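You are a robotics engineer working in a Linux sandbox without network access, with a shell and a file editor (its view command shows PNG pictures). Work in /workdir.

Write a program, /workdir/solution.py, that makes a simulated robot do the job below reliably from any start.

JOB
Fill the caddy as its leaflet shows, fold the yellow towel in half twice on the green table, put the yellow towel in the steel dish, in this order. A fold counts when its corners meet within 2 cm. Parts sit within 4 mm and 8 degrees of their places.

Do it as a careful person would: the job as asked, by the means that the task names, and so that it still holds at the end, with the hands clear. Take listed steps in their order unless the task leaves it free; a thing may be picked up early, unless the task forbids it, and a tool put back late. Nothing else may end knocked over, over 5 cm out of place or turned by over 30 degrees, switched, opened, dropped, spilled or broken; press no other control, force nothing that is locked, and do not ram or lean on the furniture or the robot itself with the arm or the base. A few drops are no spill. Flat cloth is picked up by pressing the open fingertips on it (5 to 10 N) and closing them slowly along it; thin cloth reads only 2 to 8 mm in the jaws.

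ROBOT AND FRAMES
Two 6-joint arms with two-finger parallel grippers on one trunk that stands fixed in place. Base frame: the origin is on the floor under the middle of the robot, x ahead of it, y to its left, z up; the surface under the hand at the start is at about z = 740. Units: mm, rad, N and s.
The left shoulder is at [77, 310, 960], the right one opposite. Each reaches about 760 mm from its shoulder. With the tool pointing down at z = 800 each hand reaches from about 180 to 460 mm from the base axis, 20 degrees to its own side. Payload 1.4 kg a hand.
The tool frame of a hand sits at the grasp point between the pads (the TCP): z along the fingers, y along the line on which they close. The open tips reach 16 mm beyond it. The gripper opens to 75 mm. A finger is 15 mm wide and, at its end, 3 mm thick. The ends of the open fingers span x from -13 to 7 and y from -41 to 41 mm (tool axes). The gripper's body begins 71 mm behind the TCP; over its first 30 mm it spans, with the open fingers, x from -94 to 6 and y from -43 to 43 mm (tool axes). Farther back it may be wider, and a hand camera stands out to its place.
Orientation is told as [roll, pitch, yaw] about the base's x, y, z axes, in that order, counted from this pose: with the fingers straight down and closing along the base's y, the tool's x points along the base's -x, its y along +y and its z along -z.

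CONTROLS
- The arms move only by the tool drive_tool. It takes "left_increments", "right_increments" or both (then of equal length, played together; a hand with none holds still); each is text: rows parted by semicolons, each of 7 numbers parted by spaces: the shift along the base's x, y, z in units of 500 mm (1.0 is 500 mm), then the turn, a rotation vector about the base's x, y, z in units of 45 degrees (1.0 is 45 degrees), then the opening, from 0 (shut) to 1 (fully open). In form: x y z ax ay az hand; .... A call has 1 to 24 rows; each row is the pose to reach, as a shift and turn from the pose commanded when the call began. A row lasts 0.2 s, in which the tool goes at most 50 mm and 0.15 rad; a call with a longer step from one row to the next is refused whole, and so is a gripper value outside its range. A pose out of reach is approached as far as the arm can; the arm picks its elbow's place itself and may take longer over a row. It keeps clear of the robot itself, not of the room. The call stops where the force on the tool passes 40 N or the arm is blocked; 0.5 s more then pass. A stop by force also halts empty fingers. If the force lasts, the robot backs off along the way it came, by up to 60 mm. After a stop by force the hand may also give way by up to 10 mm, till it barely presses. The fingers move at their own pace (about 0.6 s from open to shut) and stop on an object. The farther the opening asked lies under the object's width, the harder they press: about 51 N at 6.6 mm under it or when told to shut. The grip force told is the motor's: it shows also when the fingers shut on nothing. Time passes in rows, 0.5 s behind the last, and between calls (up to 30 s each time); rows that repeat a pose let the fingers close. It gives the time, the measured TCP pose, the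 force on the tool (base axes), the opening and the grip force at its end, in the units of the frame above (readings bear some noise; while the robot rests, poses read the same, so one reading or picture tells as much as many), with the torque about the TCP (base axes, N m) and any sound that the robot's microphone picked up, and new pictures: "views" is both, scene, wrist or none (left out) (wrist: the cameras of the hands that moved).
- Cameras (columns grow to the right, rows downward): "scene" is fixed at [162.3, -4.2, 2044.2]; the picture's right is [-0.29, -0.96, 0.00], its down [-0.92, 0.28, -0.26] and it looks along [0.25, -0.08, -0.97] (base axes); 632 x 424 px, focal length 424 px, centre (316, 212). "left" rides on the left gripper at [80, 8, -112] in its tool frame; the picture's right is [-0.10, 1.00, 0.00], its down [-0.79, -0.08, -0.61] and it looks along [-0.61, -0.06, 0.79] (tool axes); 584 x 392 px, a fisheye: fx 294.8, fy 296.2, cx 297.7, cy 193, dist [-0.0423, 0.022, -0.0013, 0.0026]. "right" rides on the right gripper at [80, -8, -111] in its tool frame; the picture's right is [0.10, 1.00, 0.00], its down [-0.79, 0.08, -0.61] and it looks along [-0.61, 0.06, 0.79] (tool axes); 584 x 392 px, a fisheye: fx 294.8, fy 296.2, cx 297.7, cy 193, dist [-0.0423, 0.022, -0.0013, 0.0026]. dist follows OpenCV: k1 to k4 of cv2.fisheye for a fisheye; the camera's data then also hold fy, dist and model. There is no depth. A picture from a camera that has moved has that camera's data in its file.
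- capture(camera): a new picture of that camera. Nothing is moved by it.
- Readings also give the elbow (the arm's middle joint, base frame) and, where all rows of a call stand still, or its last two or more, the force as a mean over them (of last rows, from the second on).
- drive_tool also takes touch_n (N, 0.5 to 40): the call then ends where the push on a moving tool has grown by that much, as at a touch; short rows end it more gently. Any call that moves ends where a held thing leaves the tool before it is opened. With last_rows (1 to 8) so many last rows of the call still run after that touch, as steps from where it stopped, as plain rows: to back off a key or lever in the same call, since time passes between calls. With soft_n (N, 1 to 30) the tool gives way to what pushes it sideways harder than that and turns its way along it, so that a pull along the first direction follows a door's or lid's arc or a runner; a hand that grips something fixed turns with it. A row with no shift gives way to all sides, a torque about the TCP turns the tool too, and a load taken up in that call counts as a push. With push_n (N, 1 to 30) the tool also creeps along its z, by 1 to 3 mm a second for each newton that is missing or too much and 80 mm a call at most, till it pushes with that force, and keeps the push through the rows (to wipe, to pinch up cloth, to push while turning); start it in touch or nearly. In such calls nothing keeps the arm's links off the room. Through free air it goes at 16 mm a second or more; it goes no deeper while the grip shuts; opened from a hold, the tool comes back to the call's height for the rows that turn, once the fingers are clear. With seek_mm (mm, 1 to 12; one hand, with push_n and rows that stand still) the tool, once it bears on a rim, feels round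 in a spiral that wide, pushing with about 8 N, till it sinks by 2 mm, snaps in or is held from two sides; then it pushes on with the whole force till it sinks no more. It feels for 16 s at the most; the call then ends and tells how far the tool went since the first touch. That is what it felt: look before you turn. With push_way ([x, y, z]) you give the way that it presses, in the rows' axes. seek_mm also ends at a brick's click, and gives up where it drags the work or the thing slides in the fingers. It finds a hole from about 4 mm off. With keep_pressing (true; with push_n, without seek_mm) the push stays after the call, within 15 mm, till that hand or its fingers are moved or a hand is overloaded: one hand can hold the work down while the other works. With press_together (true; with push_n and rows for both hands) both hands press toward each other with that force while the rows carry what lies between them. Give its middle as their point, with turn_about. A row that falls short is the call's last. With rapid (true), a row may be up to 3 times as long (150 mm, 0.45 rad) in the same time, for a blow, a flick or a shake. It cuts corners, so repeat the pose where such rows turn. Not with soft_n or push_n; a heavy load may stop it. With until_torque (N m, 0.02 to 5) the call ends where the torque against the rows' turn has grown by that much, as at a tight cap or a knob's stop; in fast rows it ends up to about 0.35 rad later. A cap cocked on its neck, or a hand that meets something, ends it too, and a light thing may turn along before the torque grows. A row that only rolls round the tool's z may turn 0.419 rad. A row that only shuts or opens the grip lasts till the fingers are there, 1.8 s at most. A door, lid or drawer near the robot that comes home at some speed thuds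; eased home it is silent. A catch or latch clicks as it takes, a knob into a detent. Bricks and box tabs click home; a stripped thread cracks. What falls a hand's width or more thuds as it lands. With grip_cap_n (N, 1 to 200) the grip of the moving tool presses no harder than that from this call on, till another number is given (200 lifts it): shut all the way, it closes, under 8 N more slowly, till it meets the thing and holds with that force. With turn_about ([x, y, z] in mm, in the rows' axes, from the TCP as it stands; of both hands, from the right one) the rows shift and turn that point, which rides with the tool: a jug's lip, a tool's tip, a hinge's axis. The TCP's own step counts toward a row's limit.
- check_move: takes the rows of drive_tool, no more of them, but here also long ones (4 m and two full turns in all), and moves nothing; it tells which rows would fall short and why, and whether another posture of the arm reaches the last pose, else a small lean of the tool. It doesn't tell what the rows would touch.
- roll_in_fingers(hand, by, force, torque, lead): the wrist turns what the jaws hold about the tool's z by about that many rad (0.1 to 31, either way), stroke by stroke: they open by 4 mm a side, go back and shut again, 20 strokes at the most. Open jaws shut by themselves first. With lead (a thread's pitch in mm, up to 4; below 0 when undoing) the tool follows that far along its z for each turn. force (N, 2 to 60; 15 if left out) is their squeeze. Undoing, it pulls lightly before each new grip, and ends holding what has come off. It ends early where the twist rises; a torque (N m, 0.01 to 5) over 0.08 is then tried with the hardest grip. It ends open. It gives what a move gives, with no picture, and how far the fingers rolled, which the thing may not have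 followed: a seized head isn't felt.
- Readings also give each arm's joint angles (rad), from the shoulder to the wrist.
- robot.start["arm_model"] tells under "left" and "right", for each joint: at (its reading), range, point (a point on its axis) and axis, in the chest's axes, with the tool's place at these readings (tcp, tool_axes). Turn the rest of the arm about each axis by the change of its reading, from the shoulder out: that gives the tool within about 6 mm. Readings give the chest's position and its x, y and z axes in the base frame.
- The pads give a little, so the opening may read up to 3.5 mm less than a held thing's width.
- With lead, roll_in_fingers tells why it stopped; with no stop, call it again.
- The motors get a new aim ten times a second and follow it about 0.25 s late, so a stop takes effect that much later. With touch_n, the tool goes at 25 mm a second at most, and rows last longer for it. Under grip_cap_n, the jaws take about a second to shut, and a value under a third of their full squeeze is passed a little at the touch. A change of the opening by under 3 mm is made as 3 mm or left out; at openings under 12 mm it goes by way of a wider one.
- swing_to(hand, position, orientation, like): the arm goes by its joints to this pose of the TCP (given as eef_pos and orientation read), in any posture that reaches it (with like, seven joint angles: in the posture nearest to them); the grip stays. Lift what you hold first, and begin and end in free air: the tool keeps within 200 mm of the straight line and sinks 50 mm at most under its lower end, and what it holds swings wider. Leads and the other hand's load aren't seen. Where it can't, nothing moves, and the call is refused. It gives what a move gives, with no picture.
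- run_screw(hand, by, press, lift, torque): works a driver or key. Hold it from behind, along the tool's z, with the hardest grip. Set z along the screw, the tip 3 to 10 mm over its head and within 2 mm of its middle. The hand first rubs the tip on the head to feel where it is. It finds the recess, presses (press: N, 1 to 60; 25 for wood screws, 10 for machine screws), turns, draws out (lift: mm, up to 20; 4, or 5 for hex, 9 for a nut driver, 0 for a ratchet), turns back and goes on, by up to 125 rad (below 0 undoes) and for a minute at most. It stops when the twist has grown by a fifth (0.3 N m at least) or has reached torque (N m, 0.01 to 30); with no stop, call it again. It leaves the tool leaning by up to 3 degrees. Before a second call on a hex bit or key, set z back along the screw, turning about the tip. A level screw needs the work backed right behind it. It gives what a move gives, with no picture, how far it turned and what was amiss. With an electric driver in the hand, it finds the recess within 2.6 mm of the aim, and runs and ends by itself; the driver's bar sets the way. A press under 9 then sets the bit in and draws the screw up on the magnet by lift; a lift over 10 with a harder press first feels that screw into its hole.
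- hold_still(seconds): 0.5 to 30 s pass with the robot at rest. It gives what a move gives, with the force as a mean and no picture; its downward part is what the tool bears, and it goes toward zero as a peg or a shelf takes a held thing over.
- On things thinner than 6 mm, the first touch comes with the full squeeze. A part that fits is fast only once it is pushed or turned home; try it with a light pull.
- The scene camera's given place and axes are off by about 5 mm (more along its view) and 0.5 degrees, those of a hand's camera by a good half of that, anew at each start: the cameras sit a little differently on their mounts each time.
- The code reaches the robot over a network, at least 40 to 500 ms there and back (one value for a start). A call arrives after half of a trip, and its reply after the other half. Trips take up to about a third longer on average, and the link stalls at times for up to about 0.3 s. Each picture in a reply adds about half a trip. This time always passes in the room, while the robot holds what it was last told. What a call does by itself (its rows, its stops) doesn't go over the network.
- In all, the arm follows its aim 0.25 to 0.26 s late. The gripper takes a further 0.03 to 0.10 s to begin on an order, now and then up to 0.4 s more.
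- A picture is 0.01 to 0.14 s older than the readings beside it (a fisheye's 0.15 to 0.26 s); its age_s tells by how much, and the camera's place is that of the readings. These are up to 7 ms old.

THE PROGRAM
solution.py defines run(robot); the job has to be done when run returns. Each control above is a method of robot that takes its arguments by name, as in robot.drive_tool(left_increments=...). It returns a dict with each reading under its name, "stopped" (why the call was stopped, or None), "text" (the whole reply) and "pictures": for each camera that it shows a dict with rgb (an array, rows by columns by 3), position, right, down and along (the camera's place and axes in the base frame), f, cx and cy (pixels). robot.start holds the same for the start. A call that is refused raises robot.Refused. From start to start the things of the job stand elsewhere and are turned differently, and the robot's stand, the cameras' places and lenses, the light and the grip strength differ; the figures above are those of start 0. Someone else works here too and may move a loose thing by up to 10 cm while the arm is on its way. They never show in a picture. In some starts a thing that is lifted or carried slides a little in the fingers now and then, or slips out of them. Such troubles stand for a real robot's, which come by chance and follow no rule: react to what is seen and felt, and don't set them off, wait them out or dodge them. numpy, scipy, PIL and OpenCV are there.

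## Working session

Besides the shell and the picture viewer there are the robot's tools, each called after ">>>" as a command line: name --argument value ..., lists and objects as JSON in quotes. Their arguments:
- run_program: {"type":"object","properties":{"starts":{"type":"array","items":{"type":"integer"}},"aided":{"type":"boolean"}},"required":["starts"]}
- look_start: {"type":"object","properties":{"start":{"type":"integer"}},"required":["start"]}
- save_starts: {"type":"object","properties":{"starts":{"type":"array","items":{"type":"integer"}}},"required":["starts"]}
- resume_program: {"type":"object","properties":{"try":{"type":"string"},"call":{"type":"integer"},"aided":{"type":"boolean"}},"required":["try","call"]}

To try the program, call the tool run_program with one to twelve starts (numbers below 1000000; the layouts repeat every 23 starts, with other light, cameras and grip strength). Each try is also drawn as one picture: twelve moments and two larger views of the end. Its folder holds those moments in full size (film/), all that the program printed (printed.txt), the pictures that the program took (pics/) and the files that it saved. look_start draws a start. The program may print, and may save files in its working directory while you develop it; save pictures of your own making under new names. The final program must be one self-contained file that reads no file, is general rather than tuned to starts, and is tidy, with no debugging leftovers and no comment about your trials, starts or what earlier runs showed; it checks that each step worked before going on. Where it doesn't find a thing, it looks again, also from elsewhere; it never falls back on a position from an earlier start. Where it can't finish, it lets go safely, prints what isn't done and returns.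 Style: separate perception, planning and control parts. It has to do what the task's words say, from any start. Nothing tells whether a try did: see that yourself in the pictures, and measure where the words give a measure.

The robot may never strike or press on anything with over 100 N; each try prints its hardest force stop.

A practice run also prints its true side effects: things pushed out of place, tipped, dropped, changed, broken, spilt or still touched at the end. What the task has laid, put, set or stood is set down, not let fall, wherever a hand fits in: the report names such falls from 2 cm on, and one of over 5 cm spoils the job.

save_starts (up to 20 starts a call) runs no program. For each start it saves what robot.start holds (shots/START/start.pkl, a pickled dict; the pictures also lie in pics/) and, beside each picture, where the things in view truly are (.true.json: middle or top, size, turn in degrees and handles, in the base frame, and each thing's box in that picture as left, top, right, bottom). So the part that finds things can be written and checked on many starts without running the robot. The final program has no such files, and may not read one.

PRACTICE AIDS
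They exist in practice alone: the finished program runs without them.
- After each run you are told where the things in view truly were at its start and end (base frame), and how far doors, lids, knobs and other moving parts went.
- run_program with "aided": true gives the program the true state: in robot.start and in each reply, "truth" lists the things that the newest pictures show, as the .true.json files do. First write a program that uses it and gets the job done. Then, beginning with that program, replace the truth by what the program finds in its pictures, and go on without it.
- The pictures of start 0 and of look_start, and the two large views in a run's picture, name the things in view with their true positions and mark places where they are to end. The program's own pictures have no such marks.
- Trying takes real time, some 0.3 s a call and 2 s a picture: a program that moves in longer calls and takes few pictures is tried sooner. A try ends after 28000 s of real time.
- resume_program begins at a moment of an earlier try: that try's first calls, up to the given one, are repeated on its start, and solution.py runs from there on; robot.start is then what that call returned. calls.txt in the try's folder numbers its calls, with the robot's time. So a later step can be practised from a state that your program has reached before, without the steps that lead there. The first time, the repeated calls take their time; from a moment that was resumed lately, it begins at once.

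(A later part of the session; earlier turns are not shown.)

>>> run_program --starts '[94,95,96,97,98,99,100,101,102,103,104,105]' --aided true

```text
start 94: the program ran to its end; ended at 1277 s after 673 calls; force stops 0; side effects: none; picture: runs/087_start94/film.png
truly, at the start (base frame, mm): wooden caddy middle [284.0, 380.0, 752.0], turned -86.0 degrees; lather bowl middle [460.0, 120.0, 761.0], turned 58.0 degrees; lather brush middle [609.0, 392.0, 785.0], turned 142.0 degrees; wax stick middle [381.0, 330.0, 768.0], turned -40.0 degrees; aftershave flask middle [372.0, 179.0, 785.0], turned 4.0 degrees; talc shaker middle [450.0, 227.0, 777.0], turned -47.0 degrees; beard oil middle [610.0, 101.0, 772.0], turned -171.0 degrees; soap cake middle [438.0, 490.0, 753.0], turned 62.0 degrees; bowl lid middle [595.0, 517.0, 753.0], turned -39.0 degrees; yellow towel middle [476.0, -36.0, 758.0], its own corners [[421.0, 38.0, 748.0], [397.0, -119.0, 749.0], [562.0, -187.0, 743.0], [539.0, 10.0, 743.0]], 36% lying open; green table top [560.0, 0.0, 740.0], turned -90.0 degrees; steel dish top [395.0, -385.0, 744.0], turned -90.0 degrees; steel dish middle [395.0, -385.0, 755.0], turned -90.0 degrees
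truly, at the end (base frame, mm): wooden caddy middle [284.0, 380.0, 752.0], turned -86.0 degrees; wax stick middle [253.0, 382.0, 775.0], turned -23.0 degrees; aftershave flask middle [304.0, 338.0, 792.0], turned 34.0 degrees; talc shaker middle [273.0, 293.0, 784.0], turned -39.0 degrees; beard oil middle [252.0, 337.0, 779.0], turned -155.0 degrees; yellow towel middle [395.0, -10.0, 755.0], its own corners [[483.0, 74.0, 753.0], [473.0, 104.0, 743.0], [454.0, 102.0, 743.0], [433.0, -186.0, 743.0]], 35% lying open; green table top [560.0, 0.0, 740.0], turned -90.0 degrees; steel dish top [394.0, -388.0, 744.0], turned -90.0 degrees; caddy leaflet middle [776.0, 277.0, 873.0], turned -93.0 degrees
Trying again: the oil does not go into its seat.
round 220 0 
round 239 0 
round 263 0 
round 288 0 
Trying again: the left hand has no free way.
round 312 0 
round 361 0 
round 412 0 
round 459 0 
round 508 0 
round 567 1 pairs [307,44,743][-1,-18,16] [350,-229,743][4,-8,13]
round 617 2 four 3210[347,-224,743] [3,-8,8] [8,-11,11] [7,3,18] max 15
round 652 2 four 3210[482,-297,747] [-1,1,6] [-9,-2,10] [-13,26,17] max 29
CAPPED
673 pairs [454,102,743][-21,-288,0] [473,104,743][10,-30,10]

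start 95: the program ran to its end; ended at 1220 s after 648 calls; force stops 0; side effects: none; picture: runs/087_start95/film.png
truly, at the start (base frame, mm): wooden caddy middle [233.0, 109.0, 752.0], turned -90.0 degrees; lather bowl middle [262.0, 285.0, 761.0], turned -96.0 degrees; lather brush middle [420.0, -13.0, 785.0], turned -178.0 degrees; wax stick middle [363.0, 171.0, 768.0], turned -72.0 degrees; aftershave flask middle [261.0, -168.0, 785.0], turned -63.0 degrees; talc shaker middle [354.0, 11.0, 777.0], turned 35.0 degrees; beard oil middle [338.0, -89.0, 772.0], turned -40.0 degrees; soap cake middle [419.0, 153.0, 753.0], turned -83.0 degrees; bowl lid middle [449.0, 227.0, 753.0], turned -175.0 degrees; yellow towel middle [326.0, -301.0, 760.0], its own corners [[341.0, -243.0, 743.0], [231.0, -354.0, 749.0], [346.0, -468.0, 743.0], [418.0, -269.0, 743.0]], 34% lying open; green table top [460.0, -250.0, 740.0], turned -90.0 degrees; steel dish top [295.0, -635.0, 744.0], turned -90.0 degrees; steel dish middle [295.0, -635.0, 755.0], turned -90.0 degrees; label feeder middle [341.0, 730.0, 777.0], turned -90.0 degrees
truly, at the end (base frame, mm): wooden caddy middle [272.0, 203.0, 752.0], turned -90.0 degrees; lather brush middle [293.0, 206.0, 792.0], turned -153.0 degrees; wax stick middle [241.0, 207.0, 775.0], turned -93.0 degrees; aftershave flask middle [290.0, 159.0, 792.0], turned -35.0 degrees; talc shaker middle [255.0, 116.0, 784.0], turned 26.0 degrees; beard oil middle [239.0, 162.0, 779.0], turned -24.0 degrees; bowl lid middle [259.0, 268.0, 796.0], turned 166.0 degrees; yellow towel middle [478.0, -41.0, 752.0], its own corners [[435.0, 63.0, 743.0], [386.0, 63.0, 751.0], [376.0, -191.0, 749.0], [551.0, 53.0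, 770.0]], 51% lying open; green table top [460.0, -250.0, 740.0], turned -90.0 degrees; steel dish top [295.0, -635.0, 744.0], turned -90.0 degrees; caddy leaflet middle [690.0, 87.0, 873.0], turned -89.0 degrees
truly, parts that move: mailer right inner wall turns from 90 (shut) to 0 (open) degrees: -0 at the start, -0 to -0 on the way, -0 at the end; mailer right wall top turns from 90 (shut) to 0 (open) degrees: -0 at the start, -0 to -0 on the way, -0 at the end
round 211 0 
round 234 0 
round 258 0 
round 299 0 
round 329 0 
round 374 0 
round 431 1 pairs [295,53,743][-4,-5,12] [291,-222,744][-4,-1,12]
round 478 2 four 0123[287,-216,743] [-5,-1,6] [13,-19,11] [3,6,21] max 27
Trying again: the right hand does not get hold of the towel's corner.
round 513 2 four 0123[294,-236,743] [-5,-1,6] [6,-15,12] [-6,19,24] max 36
round 537 1 pairs [286,-204,743][-6,-1,6] [293,-219,755][-21,190,3]
round 559 0 
round 580 0 
round 618 0 
CAPPED
648 pairs [435,63,743][-49,0,8] [376,-191,749][175,244,21]

start 96: the program ran to its end; ended at 1323 s after 665 calls; force stops 0; side effects: none; picture: runs/087_start96/film.png
truly, at the start (base frame, mm): wooden caddy middle [289.0, 181.0, 752.0], turned -91.0 degrees; lather bowl middle [410.0, 307.0, 761.0], turned -115.0 degrees; lather brush middle [526.0, 107.0, 785.0], turned 22.0 degrees; wax stick middle [445.0, 104.0, 768.0], turned 107.0 degrees; aftershave flask middle [545.0, 190.0, 785.0], turned 84.0 degrees; talc shaker middle [587.0, -22.0, 777.0], turned 131.0 degrees; beard oil middle [567.0, 29.0, 772.0], turned -10.0 degrees; soap cake middle [494.0, 38.0, 753.0], turned -125.0 degrees; bowl lid middle [576.0, 341.0, 753.0], turned 130.0 degrees; yellow towel middle [442.0, -159.0, 757.0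], its own corners [[459.0, -97.0, 743.0], [342.0, -203.0, 750.0], [457.0, -333.0, 743.0], [554.0, -105.0, 743.0]], 38% lying open; green table top [560.0, -150.0, 740.0], turned -90.0 degrees; steel dish top [395.0, -535.0, 744.0], turned -90.0 degrees
truly, at the end (base frame, mm): wooden caddy middle [297.0, 263.0, 752.0], turned -91.0 degrees; lather bowl middle [287.0, 328.0, 768.0], turned -133.0 degrees; lather brush middle [316.0, 267.0, 792.0], turned 3.0 degrees; wax stick middle [266.0, 268.0, 775.0], turned 103.0 degrees; aftershave flask middle [313.0, 219.0, 792.0], turned 62.0 degrees; talc shaker middle [280.0, 176.0, 784.0], turned 165.0 degrees; beard oil middle [261.0, 223.0, 779.0], turned -53.0 degrees; bowl lid middle [287.0, 328.0, 796.0], turned 139.0 degrees; yellow towel middle [536.0, -55.0, 746.0], its own corners [[668.0, 52.0, 766.0], [604.0, -254.0, 762.0], [392.0, -242.0, 749.0], [467.0, 108.0, 743.0]], 82% lying open; green table top [560.0, -150.0, 740.0], turned -90.0 degrees; steel dish top [395.0, -535.0, 744.0], turned -90.0 degrees; caddy leaflet middle [752.0, 133.0, 873.0], turned -87.0 degrees; steel dish middle [395.0, -535.0, 755.0], turned -90.0 degrees
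Trying again: the fingers have missed the soap.
round 206 0 
round 228 0 
round 255 0 
round 292 0 
round 338 0 
round 398 1 pairs [317,69,743][-6,-19,10] [311,-206,743][8,-14,7]
round 442 0 
round 516 1 pairs [290,68,743][-3,-10,17] [321,-205,743][-20,-9,18]
Trying again: the left hand does not get hold of the towel's corner.
round 583 1 pairs [279,65,743][-7,-21,19] [316,-199,743][-3,-5,13]
round 620 0 
CAPPED
665 pairs [604,-254,762][65,306,4] [467,108,743][-75,-350,6]

start 97: the program ran to its end; ended at 1430 s after 675 calls; force stops 0; side effects: none; picture: runs/087_start97/film.png
truly, at the start (base frame, mm): wooden caddy middle [375.0, 71.0, 752.0], turned -88.0 degrees; lather bowl middle [329.0, 259.0, 761.0], turned -68.0 degrees; lather brush middle [510.0, 57.0, 785.0], turned -52.0 degrees; wax stick middle [490.0, 246.0, 768.0], turned -128.0 degrees; aftershave flask middle [607.0, 209.0, 785.0], turned 103.0 degrees; talc shaker middle [497.0, 134.0, 777.0], turned -48.0 degrees; beard oil middle [585.0, -126.0, 772.0], turned 150.0 degrees; soap cake middle [636.0, 46.0, 753.0], turned -65.0 degrees; bowl lid middle [548.0, -47.0, 753.0], turned 24.0 degrees; yellow towel middle [443.0, -212.0, 761.0], its own corners [[462.0, -148.0, 743.0], [347.0, -257.0, 752.0], [440.0, -371.0, 743.0], [538.0, -183.0, 743.0]], 33% lying open; green table top [560.0, -200.0, 740.0], turned -90.0 degrees; steel dish top [395.0, -585.0, 744.0], turned -90.0 degrees; steel dish middle [395.0, -585.0, 755.0], turned -90.0 degrees; label feeder middle [441.0, 780.0, 777.0], turned -90.0 degrees
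truly, at the end (base frame, mm): wooden caddy middle [376.0, 251.0, 752.0], turned -90.0 degrees; lather bowl middle [363.0, 316.0, 768.0], turned -98.0 degrees; lather brush middle [395.0, 256.0, 792.0], turned -60.0 degrees; wax stick middle [346.0, 256.0, 775.0], turned -163.0 degrees; aftershave flask middle [393.0, 208.0, 792.0], turned 71.0 degrees; talc shaker middle [359.0, 165.0, 784.0], turned -77.0 degrees; beard oil middle [341.0, 209.0, 779.0], turned -180.0 degrees; bowl lid middle [363.0, 316.0, 796.0], turned 50.0 degrees; yellow towel middle [409.0, -584.0, 758.0], its own corners [[509.0, -553.0, 768.0], [500.0, -533.0, 760.0], [504.0, -539.0, 757.0], [506.0, -543.0, 747.0]], 26% lying open; green table top [560.0, -200.0, 740.0], turned -90.0 degrees; steel dish top [395.0, -585.0, 744.0], turned -90.0 degrees; steel dish middle [395.0, -585.0, 755.0], turned -90.0 degrees; label feeder middle [441.0, 780.0, 777.0], turned -90.0 degrees
Trying again: the bowl has slipped out of the fingers.
Trying again: the flask does not go into its seat.
round 262 0 
round 281 0 
round 305 0 
round 361 1 pairs [296,77,743][-2,-16,13] [312,-200,743][5,-12,5]
round 412 2 four 3210[304,-186,743] [5,-11,6] [13,-17,8] [21,-3,25] max 22
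round 434 1 pairs [318,-159,750][-13,249,19] [301,-143,743][7,-11,5]
round 471 0 
round 520 0 
round 578 1 pairs [341,86,743][-15,-21,3] [323,-190,743][3,-8,11]
round 630 2 four 3210[320,-182,743] [3,-9,8] [6,-6,14] [-5,8,25] max 19
round 665 2 four 3210[506,-543,747] [2,-4,10] [6,-10,13] [-3,10,21] max 22
Done.
675 four 3210[506,-543,747] [-2,4,10] [-6,10,13] [3,-10,21] max 22

start 98: the program ran to its end; ended at 1150 s after 687 calls; force stops 0; side effects: none; picture: runs/087_start98/film.png
truly, at the start (base frame, mm): wooden caddy middle [261.0, 223.0, 752.0], turned -96.0 degrees; lather bowl middle [310.0, 416.0, 761.0], turned -64.0 degrees; lather brush middle [458.0, 4.0, 785.0], turned -93.0 degrees; wax stick middle [378.0, 68.0, 768.0], turned 120.0 degrees; aftershave flask middle [548.0, 196.0, 785.0], turned -31.0 degrees; talc shaker middle [277.0, 43.0, 777.0], turned -170.0 degrees; beard oil middle [559.0, 314.0, 772.0], turned 56.0 degrees; soap cake middle [418.0, 438.0, 753.0], turned -79.0 degrees; bowl lid middle [458.0, 287.0, 753.0], turned 38.0 degrees; yellow towel middle [405.0, -77.0, 761.0], its own corners [[425.0, -14.0, 743.0], [318.0, -128.0, 748.0], [430.0, -234.0, 743.0], [499.0, -32.0, 763.0]], 30% lying open; green table top [510.0, -100.0, 740.0], turned -90.0 degrees; steel dish top [345.0, -485.0, 744.0], turned -90.0 degrees; steel dish middle [345.0, -485.0, 755.0], turned -90.0 degrees
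truly, at the end (base frame, mm): wooden caddy middle [273.0, 266.0, 752.0], turned -90.0 degrees; lather bowl middle [261.0, 331.0, 768.0], turned -71.0 degrees; lather brush middle [294.0, 270.0, 792.0], turned -98.0 degrees; wax stick middle [242.0, 270.0, 775.0], turned 141.0 degrees; aftershave flask middle [290.0, 222.0, 792.0], turned -56.0 degrees; talc shaker middle [256.0, 180.0, 784.0], turned -155.0 degrees; beard oil middle [238.0, 225.0, 779.0], turned 117.0 degrees; bowl lid middle [261.0, 332.0, 796.0], turned 58.0 degrees; yellow towel middle [386.0, -59.0, 749.0], its own corners [[457.0, 83.0, 743.0], [391.0, 8.0, 744.0], [479.0, -177.0, 743.0], [487.0, -191.0, 747.0]], 45% lying open; green table top [510.0, -100.0, 740.0], turned -90.0 degrees; steel dish top [344.0, -487.0, 744.0], turned -90.0 degrees; caddy leaflet middle [717.0, 263.0, 873.0], turned -87.0 degrees; label feeder middle [391.0, 880.0, 777.0], turned -90.0 degrees
round 173 0 
round 192 0 
round 218 0 
round 261 0 
round 308 0 
round 363 1 pairs [319,81,743][-10,-14,17] [301,-191,743][1,-8,7]
round 409 2 four 3210[301,-190,743] [0,-6,5] [3,-8,10] [11,10,29] max 20
round 445 2 four 3210[430,-406,747] [-2,-2,5] [-11,-6,7] [-11,18,27] max 24
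round 466 1 pairs [502,-152,743][-3,20,8] [446,116,743][-6,17,7]
round 517 0 
round 575 1 pairs [291,67,743][-4,-20,14] [290,-210,743][6,-10,9]
round 626 2 four 3210[288,-204,743] [5,-7,6] [12,-11,9] [8,5,27] max 16
round 665 2 four 3210[425,-413,747] [1,-3,5] [3,-8,10] [6,12,23] max 20
CAPPED
687 pairs [457,83,743][-66,-75,1] [479,-177,743][8,-14,4]

start 99: the program ran to its end; ended at 1132 s after 676 calls; force stops 0; side effects: none; picture: runs/087_start99/film.png
truly, at the start (base frame, mm): wooden caddy middle [307.0, 35.0, 752.0], turned -90.0 degrees; lather bowl middle [335.0, 274.0, 761.0], turned 43.0 degrees; lather brush middle [429.0, 163.0, 785.0], turned -137.0 degrees; wax stick middle [469.0, 109.0, 768.0], turned -162.0 degrees; aftershave flask middle [575.0, 225.0, 785.0], turned 177.0 degrees; talc shaker middle [398.0, -55.0, 777.0], turned -92.0 degrees; beard oil middle [588.0, 72.0, 772.0], turned -117.0 degrees; soap cake middle [506.0, 36.0, 753.0], turned 30.0 degrees; bowl lid middle [454.0, 244.0, 753.0], turned -97.0 degrees; yellow towel middle [458.0, -186.0, 758.0], its own corners [[428.0, -106.0, 752.0], [362.0, -247.0, 749.0], [490.0, -356.0, 743.0], [533.0, -158.0, 743.0]], 37% lying open; green table top [560.0, -200.0, 740.0], turned -90.0 degrees; steel dish top [395.0, -585.0, 744.0], turned -90.0 degrees; label feeder middle [441.0, 780.0, 777.0], turned -90.0 degrees; steel dish middle [395.0, -585.0, 755.0], turned -90.0 degrees
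truly, at the end (base frame, mm): wooden caddy middle [313.0, 254.0, 752.0], turned -90.0 degrees; lather bowl middle [301.0, 319.0, 768.0], turned 7.0 degrees; lather brush middle [332.0, 258.0, 792.0], turned -176.0 degrees; wax stick middle [283.0, 258.0, 775.0], turned 172.0 degrees; aftershave flask middle [331.0, 211.0, 792.0], turned 135.0 degrees; talc shaker middle [296.0, 166.0, 784.0], turned -81.0 degrees; beard oil middle [279.0, 214.0, 779.0], turned -179.0 degrees; bowl lid middle [301.0, 319.0, 796.0], turned -130.0 degrees; yellow towel middle [506.0, -114.0, 744.0], its own corners [[700.0, 6.0, 775.0], [319.0, 32.0, 743.0], [302.0, -244.0, 743.0], [694.0, -249.0, 743.0]], 97% lying open; green table top [560.0, -200.0, 740.0], turned -90.0 degrees; steel dish top [395.0, -585.0, 744.0], turned -90.0 degrees; caddy leaflet middle [788.0, 148.0, 873.0], turned -92.0 degrees
Trying again: things have been moved near the soap.
round 189 0 
round 209 0 
round 235 0 
round 275 0 
round 354 0 
round 415 1 pairs [318,76,743][-12,-19,6] [322,-197,743][2,-10,5]
round 462 2 four 3210[320,-195,743] [1,-9,4] [-4,-7,18] [4,4,18] max 14
round 498 2 four 3210[498,-514,747] [-3,-5,5] [-18,2,14] [-8,15,18] max 21
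round 521 1 pairs [507,-163,743][3,19,2] [467,91,749][-2,-17,1]
Trying again: the right hand does not get hold of the towel's corner.
round 573 1 pairs [511,-155,743][4,20,2] [479,82,749][-1,-17,1]
Trying again: the right hand does not get hold of the towel's corner.
round 625 1 pairs [516,-146,743][5,21,0] [480,84,749][1,-17,1]
CAPPED
676 pairs [319,32,743][381,-26,32] [302,-244,743][392,-5,0]

start 100: the program ran to its end; ended at 811 s after 482 calls; force stops 0; side effects: none; picture: runs/087_start100/film.png
truly, at the start (base frame, mm): wooden caddy middle [250.0, 231.0, 752.0], turned -95.0 degrees; lather bowl middle [384.0, 204.0, 761.0], turned -94.0 degrees; lather brush middle [252.0, 383.0, 785.0], turned -72.0 degrees; wax stick middle [560.0, 437.0, 768.0], turned -12.0 degrees; aftershave flask middle [431.0, 91.0, 785.0], turned -108.0 degrees; talc shaker middle [447.0, 218.0, 777.0], turned -97.0 degrees; beard oil middle [537.0, 152.0, 772.0], turned -37.0 degrees; soap cake middle [513.0, 29.0, 753.0], turned 155.0 degrees; bowl lid middle [487.0, 307.0, 753.0], turned 87.0 degrees; yellow towel middle [402.0, -67.0, 758.0], its own corners [[403.0, 20.0, 743.0], [307.0, -121.0, 749.0], [417.0, -231.0, 743.0], [489.0, -41.0, 743.0]], 35% lying open; green table top [510.0, -100.0, 740.0], turned -90.0 degrees; steel dish top [345.0, -485.0, 744.0], turned -90.0 degrees; steel dish middle [345.0, -485.0, 755.0], turned -90.0 degrees
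truly, at the end (base frame, mm): wooden caddy middle [280.0, 268.0, 752.0], turned -90.0 degrees; lather bowl middle [268.0, 335.0, 768.0], turned 24.0 degrees; lather brush middle [301.0, 271.0, 792.0], turned -85.0 degrees; wax stick middle [251.0, 273.0, 775.0], turned -70.0 degrees; aftershave flask middle [298.0, 225.0, 792.0], turned -117.0 degrees; talc shaker middle [265.0, 181.0, 784.0], turned -118.0 degrees; beard oil middle [247.0, 228.0, 779.0], turned -90.0 degrees; bowl lid middle [268.0, 334.0, 796.0], turned 91.0 degrees; yellow towel middle [343.0, -481.0, 756.0], its own corners [[442.0, -437.0, 766.0], [446.0, -425.0, 754.0], [447.0, -431.0, 750.0], [442.0, -443.0, 747.0]], 27% lying open; green table top [510.0, -100.0, 740.0], turned -90.0 degrees; steel dish top [345.0, -488.0, 744.0], turned -90.0 degrees; steel dish middle [345.0, -488.0, 755.0], turned -90.0 degrees
Trying again: the bowl has slipped out of the fingers.
Trying again: the bowl does not go into its seat.
Trying again: the brush does not go into its seat.
round 280 0 
round 299 0 
round 324 0 
round 376 1 pairs [295,82,743][-4,-14,13] [297,-191,743][2,-13,2]
round 426 2 four 3210[294,-183,743] [1,-11,3] [8,-17,7] [15,-12,19] max 19
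round 462 2 four 3210[463,-436,747] [-5,-11,3] [-3,-18,7] [1,-6,19] max 18
round 472 2 four 3210[442,-443,747] [-5,-12,3] [-3,-18,7] [0,-6,19] max 18
Done.
482 four 3210[442,-443,747] [5,12,3] [4,18,7] [0,6,19] max 18

start 101: the program ran to its end; ended at 1110 s after 654 calls; force stops 0; side effects: none; picture: runs/087_start101/film.png
truly, at the start (base frame, mm): wooden caddy middle [217.0, 151.0, 752.0], turned -96.0 degrees; lather bowl middle [450.0, -49.0, 761.0], turned 9.0 degrees; lather brush middle [389.0, 75.0, 785.0], turned -28.0 degrees; wax stick middle [453.0, 60.0, 768.0], turned 98.0 degrees; aftershave flask middle [277.0, 356.0, 785.0], turned -90.0 degrees; talc shaker middle [501.0, 203.0, 777.0], turned 173.0 degrees; beard oil middle [448.0, 197.0, 772.0], turned 50.0 degrees; soap cake middle [293.0, -63.0, 753.0], turned -83.0 degrees; bowl lid middle [352.0, 231.0, 753.0], turned 23.0 degrees; yellow towel middle [411.0, -200.0, 761.0], its own corners [[361.0, -127.0, 756.0], [332.0, -273.0, 747.0], [491.0, -346.0, 743.0], [477.0, -138.0, 743.0]], 34% lying open; steel dish top [295.0, -535.0, 744.0], turned -90.0 degrees; caddy leaflet middle [687.0, 168.0, 873.0], turned -94.0 degrees
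truly, at the end (base frame, mm): wooden caddy middle [248.0, 271.0, 752.0], turned -89.0 degrees; lather bowl middle [234.0, 338.0, 768.0], turned -28.0 degrees; lather brush middle [268.0, 275.0, 792.0], turned -58.0 degrees; wax stick middle [218.0, 275.0, 775.0], turned 119.0 degrees; aftershave flask middle [266.0, 228.0, 792.0], turned -148.0 degrees; talc shaker middle [233.0, 184.0, 784.0], turned 159.0 degrees; beard oil middle [214.0, 230.0, 779.0], turned 118.0 degrees; bowl lid middle [234.0, 338.0, 796.0], turned 31.0 degrees; yellow towel middle [392.0, -53.0, 748.0], its own corners [[489.0, 71.0, 753.0], [481.0, 91.0, 743.0], [480.0, -174.0, 747.0], [476.0, -196.0, 747.0]], 46% lying open; green table top [460.0, -150.0, 740.0], turned -90.0 degrees; steel dish top [294.0, -538.0, 744.0], turned -90.0 degrees; caddy leaflet middle [687.0, 168.0, 873.0], turned -94.0 degrees; steel dish middle [294.0, -538.0, 755.0], turned -90.0 degrees
round 188 0 
round 208 0 
round 247 0 
round 269 0 
round 296 0 
Trying again: the hem's other corner does not lie free.
round 324 0 
round 362 0 
round 405 0 
round 458 1 pairs [302,56,743][-10,-19,14] [354,-216,743][2,-9,9]
round 507 2 four 3210[348,-207,743] [0,-8,5] [-4,-10,10] [6,3,30] max 17
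round 543 2 four 3120[393,-469,747] [-17,-9,4] [-3,-4,5] [-8,16,25] max 27
round 556 2 four 3120[385,-479,747] [-17,-10,4] [-2,-4,5] [-8,16,25] max 28
round 580 1 pairs [475,-177,743][4,19,6] [478,93,743][-2,15,8]
Trying again: the left hand does not get hold of the towel's corner.
CAPPED
654 pairs [481,91,743][8,-20,10] [480,-174,747][-4,-22,0]

start 102: the program ran to its end; ended at 1152 s after 660 calls; force stops 0; side effects: none; picture: runs/087_start102/film.png
truly, at the start (base frame, mm): wooden caddy middle [291.0, 224.0, 752.0], turned -85.0 degrees; lather bowl middle [460.0, 87.0, 761.0], turned -161.0 degrees; lather brush middle [404.0, 346.0, 785.0], turned -88.0 degrees; wax stick middle [606.0, 85.0, 768.0], turned -162.0 degrees; aftershave flask middle [470.0, 257.0, 785.0], turned -74.0 degrees; talc shaker middle [584.0, -2.0, 777.0], turned 36.0 degrees; beard oil middle [478.0, 199.0, 772.0], turned -159.0 degrees; soap cake middle [550.0, 85.0, 753.0], turned -155.0 degrees; bowl lid middle [505.0, 390.0, 753.0], turned -138.0 degrees; yellow towel middle [428.0, -141.0, 760.0], its own corners [[433.0, -73.0, 743.0], [346.0, -205.0, 747.0], [480.0, -294.0, 743.0], [517.0, -92.0, 743.0]], 31% lying open; green table top [560.0, -100.0, 740.0], turned -90.0 degrees; steel dish top [395.0, -485.0, 744.0], turned -90.0 degrees
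truly, at the end (base frame, mm): wooden caddy middle [295.0, 266.0, 752.0], turned -89.0 degrees; lather brush middle [315.0, 270.0, 792.0], turned -146.0 degrees; wax stick middle [265.0, 270.0, 775.0], turned 151.0 degrees; aftershave flask middle [313.0, 222.0, 792.0], turned -112.0 degrees; talc shaker middle [281.0, 179.0, 784.0], turned 67.0 degrees; beard oil middle [261.0, 226.0, 779.0], turned 178.0 degrees; yellow towel middle [595.0, -117.0, 752.0], its own corners [[667.0, 56.0, 764.0], [555.0, -197.0, 743.0], [728.0, -156.0, 756.0], [744.0, -182.0, 748.0]], 49% lying open; green table top [560.0, -100.0, 740.0], turned -90.0 degrees; steel dish top [395.0, -486.0, 744.0], turned -90.0 degrees; caddy leaflet middle [758.0, 214.0, 873.0], turned -88.0 degrees; steel dish middle [395.0, -486.0, 755.0], turned -90.0 degrees
round 165 0 
round 187 0 
round 213 0 
round 259 0 
round 308 0 
round 364 1 pairs [317,60,743][-9,-17,2] [342,-213,743][2,-7,8]
round 417 2 four 3210[340,-207,743] [2,-6,4] [2,-6,18] [6,7,19] max 14
round 453 2 four 3201[492,-411,747] [-2,-2,5] [-12,20,14] [-17,4,15] max 25
round 463 2 four 3201[482,-423,747] [-2,-3,5] [-13,20,14] [-17,3,15] max 25
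round 487 1 pairs [507,-158,743][1,21,4] [475,96,749][4,-15,0]
Trying again: the right hand does not get hold of the towel's corner.
round 535 1 pairs [514,-169,744][8,-31,1] [488,86,749][9,-17,1]
Trying again: the right hand does not get hold of the towel's corner.
round 583 1 pairs [523,-151,743][14,-31,2] [488,86,749][9,-17,1]
CAPPED
660 pairs [555,-197,743][112,253,21] [744,-182,748][-16,26,8]

start 103: the program ran to its end; ended at 1170 s after 686 calls; force stops 0; side effects: none; picture: runs/087_start103/film.png
truly, at the start (base frame, mm): wooden caddy middle [340.0, 323.0, 752.0], turned -97.0 degrees; lather bowl middle [457.0, 407.0, 761.0], turned 7.0 degrees; lather brush middle [449.0, 319.0, 785.0], turned 0.0 degrees; wax stick middle [498.0, 234.0, 768.0], turned 125.0 degrees; aftershave flask middle [625.0, 305.0, 785.0], turned 54.0 degrees; talc shaker middle [532.0, 137.0, 777.0], turned 87.0 degrees; beard oil middle [576.0, 223.0, 772.0], turned 136.0 degrees; soap cake middle [472.0, 154.0, 753.0], turned 10.0 degrees; bowl lid middle [601.0, 403.0, 753.0], turned 152.0 degrees; yellow towel middle [465.0, -84.0, 759.0], its own corners [[482.0, 4.0, 743.0], [363.0, -118.0, 749.0], [456.0, -246.0, 743.0], [555.0, -73.0, 743.0]], 33% lying open; green table top [610.0, -50.0, 740.0], turned -90.0 degrees; steel dish top [445.0, -435.0, 744.0], turned -90.0 degrees; steel dish middle [445.0, -435.0, 755.0], turned -90.0 degrees
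truly, at the end (base frame, mm): wooden caddy middle [340.0, 323.0, 752.0], turned -97.0 degrees; lather bowl middle [335.0, 390.0, 768.0], turned 14.0 degrees; lather brush middle [360.0, 326.0, 792.0], turned 32.0 degrees; wax stick middle [310.0, 331.0, 775.0], turned 143.0 degrees; aftershave flask middle [351.0, 278.0, 792.0], turned 49.0 degrees; talc shaker middle [314.0, 239.0, 784.0], turned 92.0 degrees; beard oil middle [300.0, 287.0, 779.0], turned -159.0 degrees; bowl lid middle [335.0, 390.0, 796.0], turned 159.0 degrees; yellow towel middle [405.0, -76.0, 747.0], its own corners [[306.0, -222.0, 745.0], [302.0, -195.0, 748.0], [321.0, 81.0, 743.0], [311.0, 47.0, 747.0]], 52% lying open; green table top [610.0, -50.0, 740.0], turned -90.0 degrees; steel dish top [445.0, -436.0, 744.0], turned -90.0 degrees; steel dish middle [445.0, -436.0, 755.0], turned -90.0 degrees
Trying again: the flask does not go into its seat.
round 193 0 
round 211 0 
round 235 0 
round 288 1 pairs [307,61,743][-3,-19,16] [348,-213,743][4,-7,11]
round 338 2 four 3210[345,-210,743] [3,-6,5] [6,-7,11] [5,4,20] max 11
round 376 2 four 3210[548,-373,747] [-2,-1,5] [-5,-6,10] [-8,14,18] max 20
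round 386 2 four 3210[542,-376,747] [-2,-1,5] [-5,-7,10] [-8,14,18] max 21
round 412 1 pairs [536,-147,743][-1,19,1] [459,109,743][-14,19,13]
Trying again: the right hand does not get hold of the towel's corner.
round 465 1 pairs [543,-157,743][6,-31,7] [437,103,743][-21,13,6]
round 514 0 
round 542 0 
round 585 0 
round 629 0 
CAPPED
686 pairs [321,81,743][-10,-34,4] [306,-222,745][-4,27,3]

start 104: the program ran to its end; ended at 1126 s after 666 calls; force stops 0; side effects: none; picture: runs/087_start104/film.png
truly, at the start (base frame, mm): wooden caddy middle [295.0, 86.0, 752.0], turned -86.0 degrees; lather bowl middle [332.0, 258.0, 761.0], turned -32.0 degrees; lather brush middle [448.0, 267.0, 785.0], turned 114.0 degrees; wax stick middle [386.0, -142.0, 768.0], turned -139.0 degrees; aftershave flask middle [465.0, -139.0, 785.0], turned -73.0 degrees; talc shaker middle [403.0, 114.0, 777.0], turned -60.0 degrees; beard oil middle [553.0, 252.0, 772.0], turned -27.0 degrees; soap cake middle [475.0, -6.0, 753.0], turned 91.0 degrees; bowl lid middle [482.0, 78.0, 753.0], turned 173.0 degrees; yellow towel middle [452.0, -309.0, 758.0], its own corners [[456.0, -243.0, 743.0], [369.0, -373.0, 747.0], [488.0, -469.0, 743.0], [540.0, -273.0, 743.0]], 33% lying open; green table top [560.0, -250.0, 740.0], turned -90.0 degrees; steel dish top [395.0, -635.0, 744.0], turned -90.0 degrees
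truly, at the end (base frame, mm): wooden caddy middle [304.0, 208.0, 752.0], turned -92.0 degrees; lather brush middle [324.0, 211.0, 792.0], turned 59.0 degrees; aftershave flask middle [321.0, 163.0, 792.0], turned -48.0 degrees; talc shaker middle [284.0, 122.0, 784.0], turned -91.0 degrees; beard oil middle [268.0, 168.0, 779.0], turned -94.0 degrees; bowl lid middle [293.0, 274.0, 796.0], turned 160.0 degrees; yellow towel middle [385.0, -88.0, 746.0], its own corners [[290.0, 46.0, 751.0], [294.0, 57.0, 743.0], [285.0, -220.0, 743.0], [287.0, -229.0, 748.0]], 53% lying open; green table top [560.0, -250.0, 740.0], turned -90.0 degrees; steel dish top [395.0, -635.0, 744.0], turned -90.0 degrees; steel dish middle [395.0, -635.0, 755.0], turned -90.0 degrees
truly, parts that move: mailer right inner wall turns from 90 (shut) to 0 (open) degrees: -0 at the start, -0 to -0 on the way, -0 at the end; mailer right wall top turns from 90 (shut) to 0 (open) degrees: -0 at the start, -0 to -0 on the way, -0 at the end
round 168 0 
round 190 0 
round 218 0 
round 275 1 pairs [303,-3,743][-2,-14,14] [369,-273,743][-9,4,5]
round 324 2 four 3210[361,-265,743] [-10,4,2] [-2,1,12] [5,14,25] max 19
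round 363 1 pairs [321,-98,766][-7,38,7] [340,-229,743][-10,6,1]
round 400 0 
Trying again: the hem's other corner does not lie free.
round 434 0 
round 457 0 
round 480 0 
round 516 0 
round 548 0 
round 591 0 
CAPPED
666 pairs [294,57,743][-4,-11,8] [285,-220,743][2,-9,5]

start 105: the program ran to its end; ended at 1254 s after 734 calls; force stops 0; side effects: none; picture: runs/087_start105/film.png
truly, at the start (base frame, mm): wooden caddy middle [295.0, 181.0, 752.0], turned -94.0 degrees; lather bowl middle [329.0, 352.0, 761.0], turned -151.0 degrees; lather brush middle [489.0, 254.0, 785.0], turned 48.0 degrees; wax stick middle [431.0, 132.0, 768.0], turned 171.0 degrees; aftershave flask middle [526.0, 118.0, 785.0], turned 8.0 degrees; talc shaker middle [429.0, 282.0, 777.0], turned -20.0 degrees; beard oil middle [303.0, -117.0, 772.0], turned 2.0 degrees; soap cake middle [393.0, -43.0, 753.0], turned -17.0 degrees; bowl lid middle [444.0, 361.0, 753.0], turned -124.0 degrees; yellow towel middle [359.0, -212.0, 760.0], its own corners [[375.0, -128.0, 743.0], [247.0, -209.0, 765.0], [309.0, -368.0, 743.0], [474.0, -216.0, 743.0]], 35% lying open; green table top [510.0, -150.0, 740.0], turned -90.0 degrees; steel dish top [345.0, -535.0, 744.0], turned -90.0 degrees; caddy leaflet middle [718.0, 181.0, 873.0], turned -98.0 degrees
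truly, at the end (base frame, mm): wooden caddy middle [300.0, 260.0, 752.0], turned -92.0 degrees; lather brush middle [320.0, 263.0, 792.0], turned 2.0 degrees; wax stick middle [270.0, 266.0, 775.0], turned 169.0 degrees; aftershave flask middle [317.0, 216.0, 792.0], turned -17.0 degrees; talc shaker middle [282.0, 174.0, 784.0], turned -60.0 degrees; bowl lid middle [290.0, 326.0, 796.0], turned -144.0 degrees; yellow towel middle [398.0, -66.0, 748.0], its own corners [[466.0, 89.0, 743.0], [452.0, 82.0, 750.0], [501.0, -185.0, 749.0], [500.0, -179.0, 744.0]], 44% lying open; green table top [510.0, -150.0, 740.0], turned -90.0 degrees; caddy leaflet middle [718.0, 181.0, 873.0], turned -98.0 degrees
round 168 0 
round 184 0 
round 206 0 
round 228 0 
round 272 0 
round 318 0 
round 361 0 
round 390 0 
round 428 0 
Trying again: the hands were stopped with the towel.
round 474 0 
round 499 0 
round 519 0 
round 568 0 
round 627 1 pairs [304,61,743][15,18,1] [300,-198,743][-7,0,5]
round 676 2 four 2301[298,-190,743] [-8,-4,5] [-20,7,17] [-9,9,25] max 22
round 715 2 four 2301[440,-477,747] [-8,-6,5] [-37,10,13] [-19,14,24] max 39
CAPPED
734 pairs [466,89,743][-14,-7,7] [500,-179,744][1,-6,5]
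```

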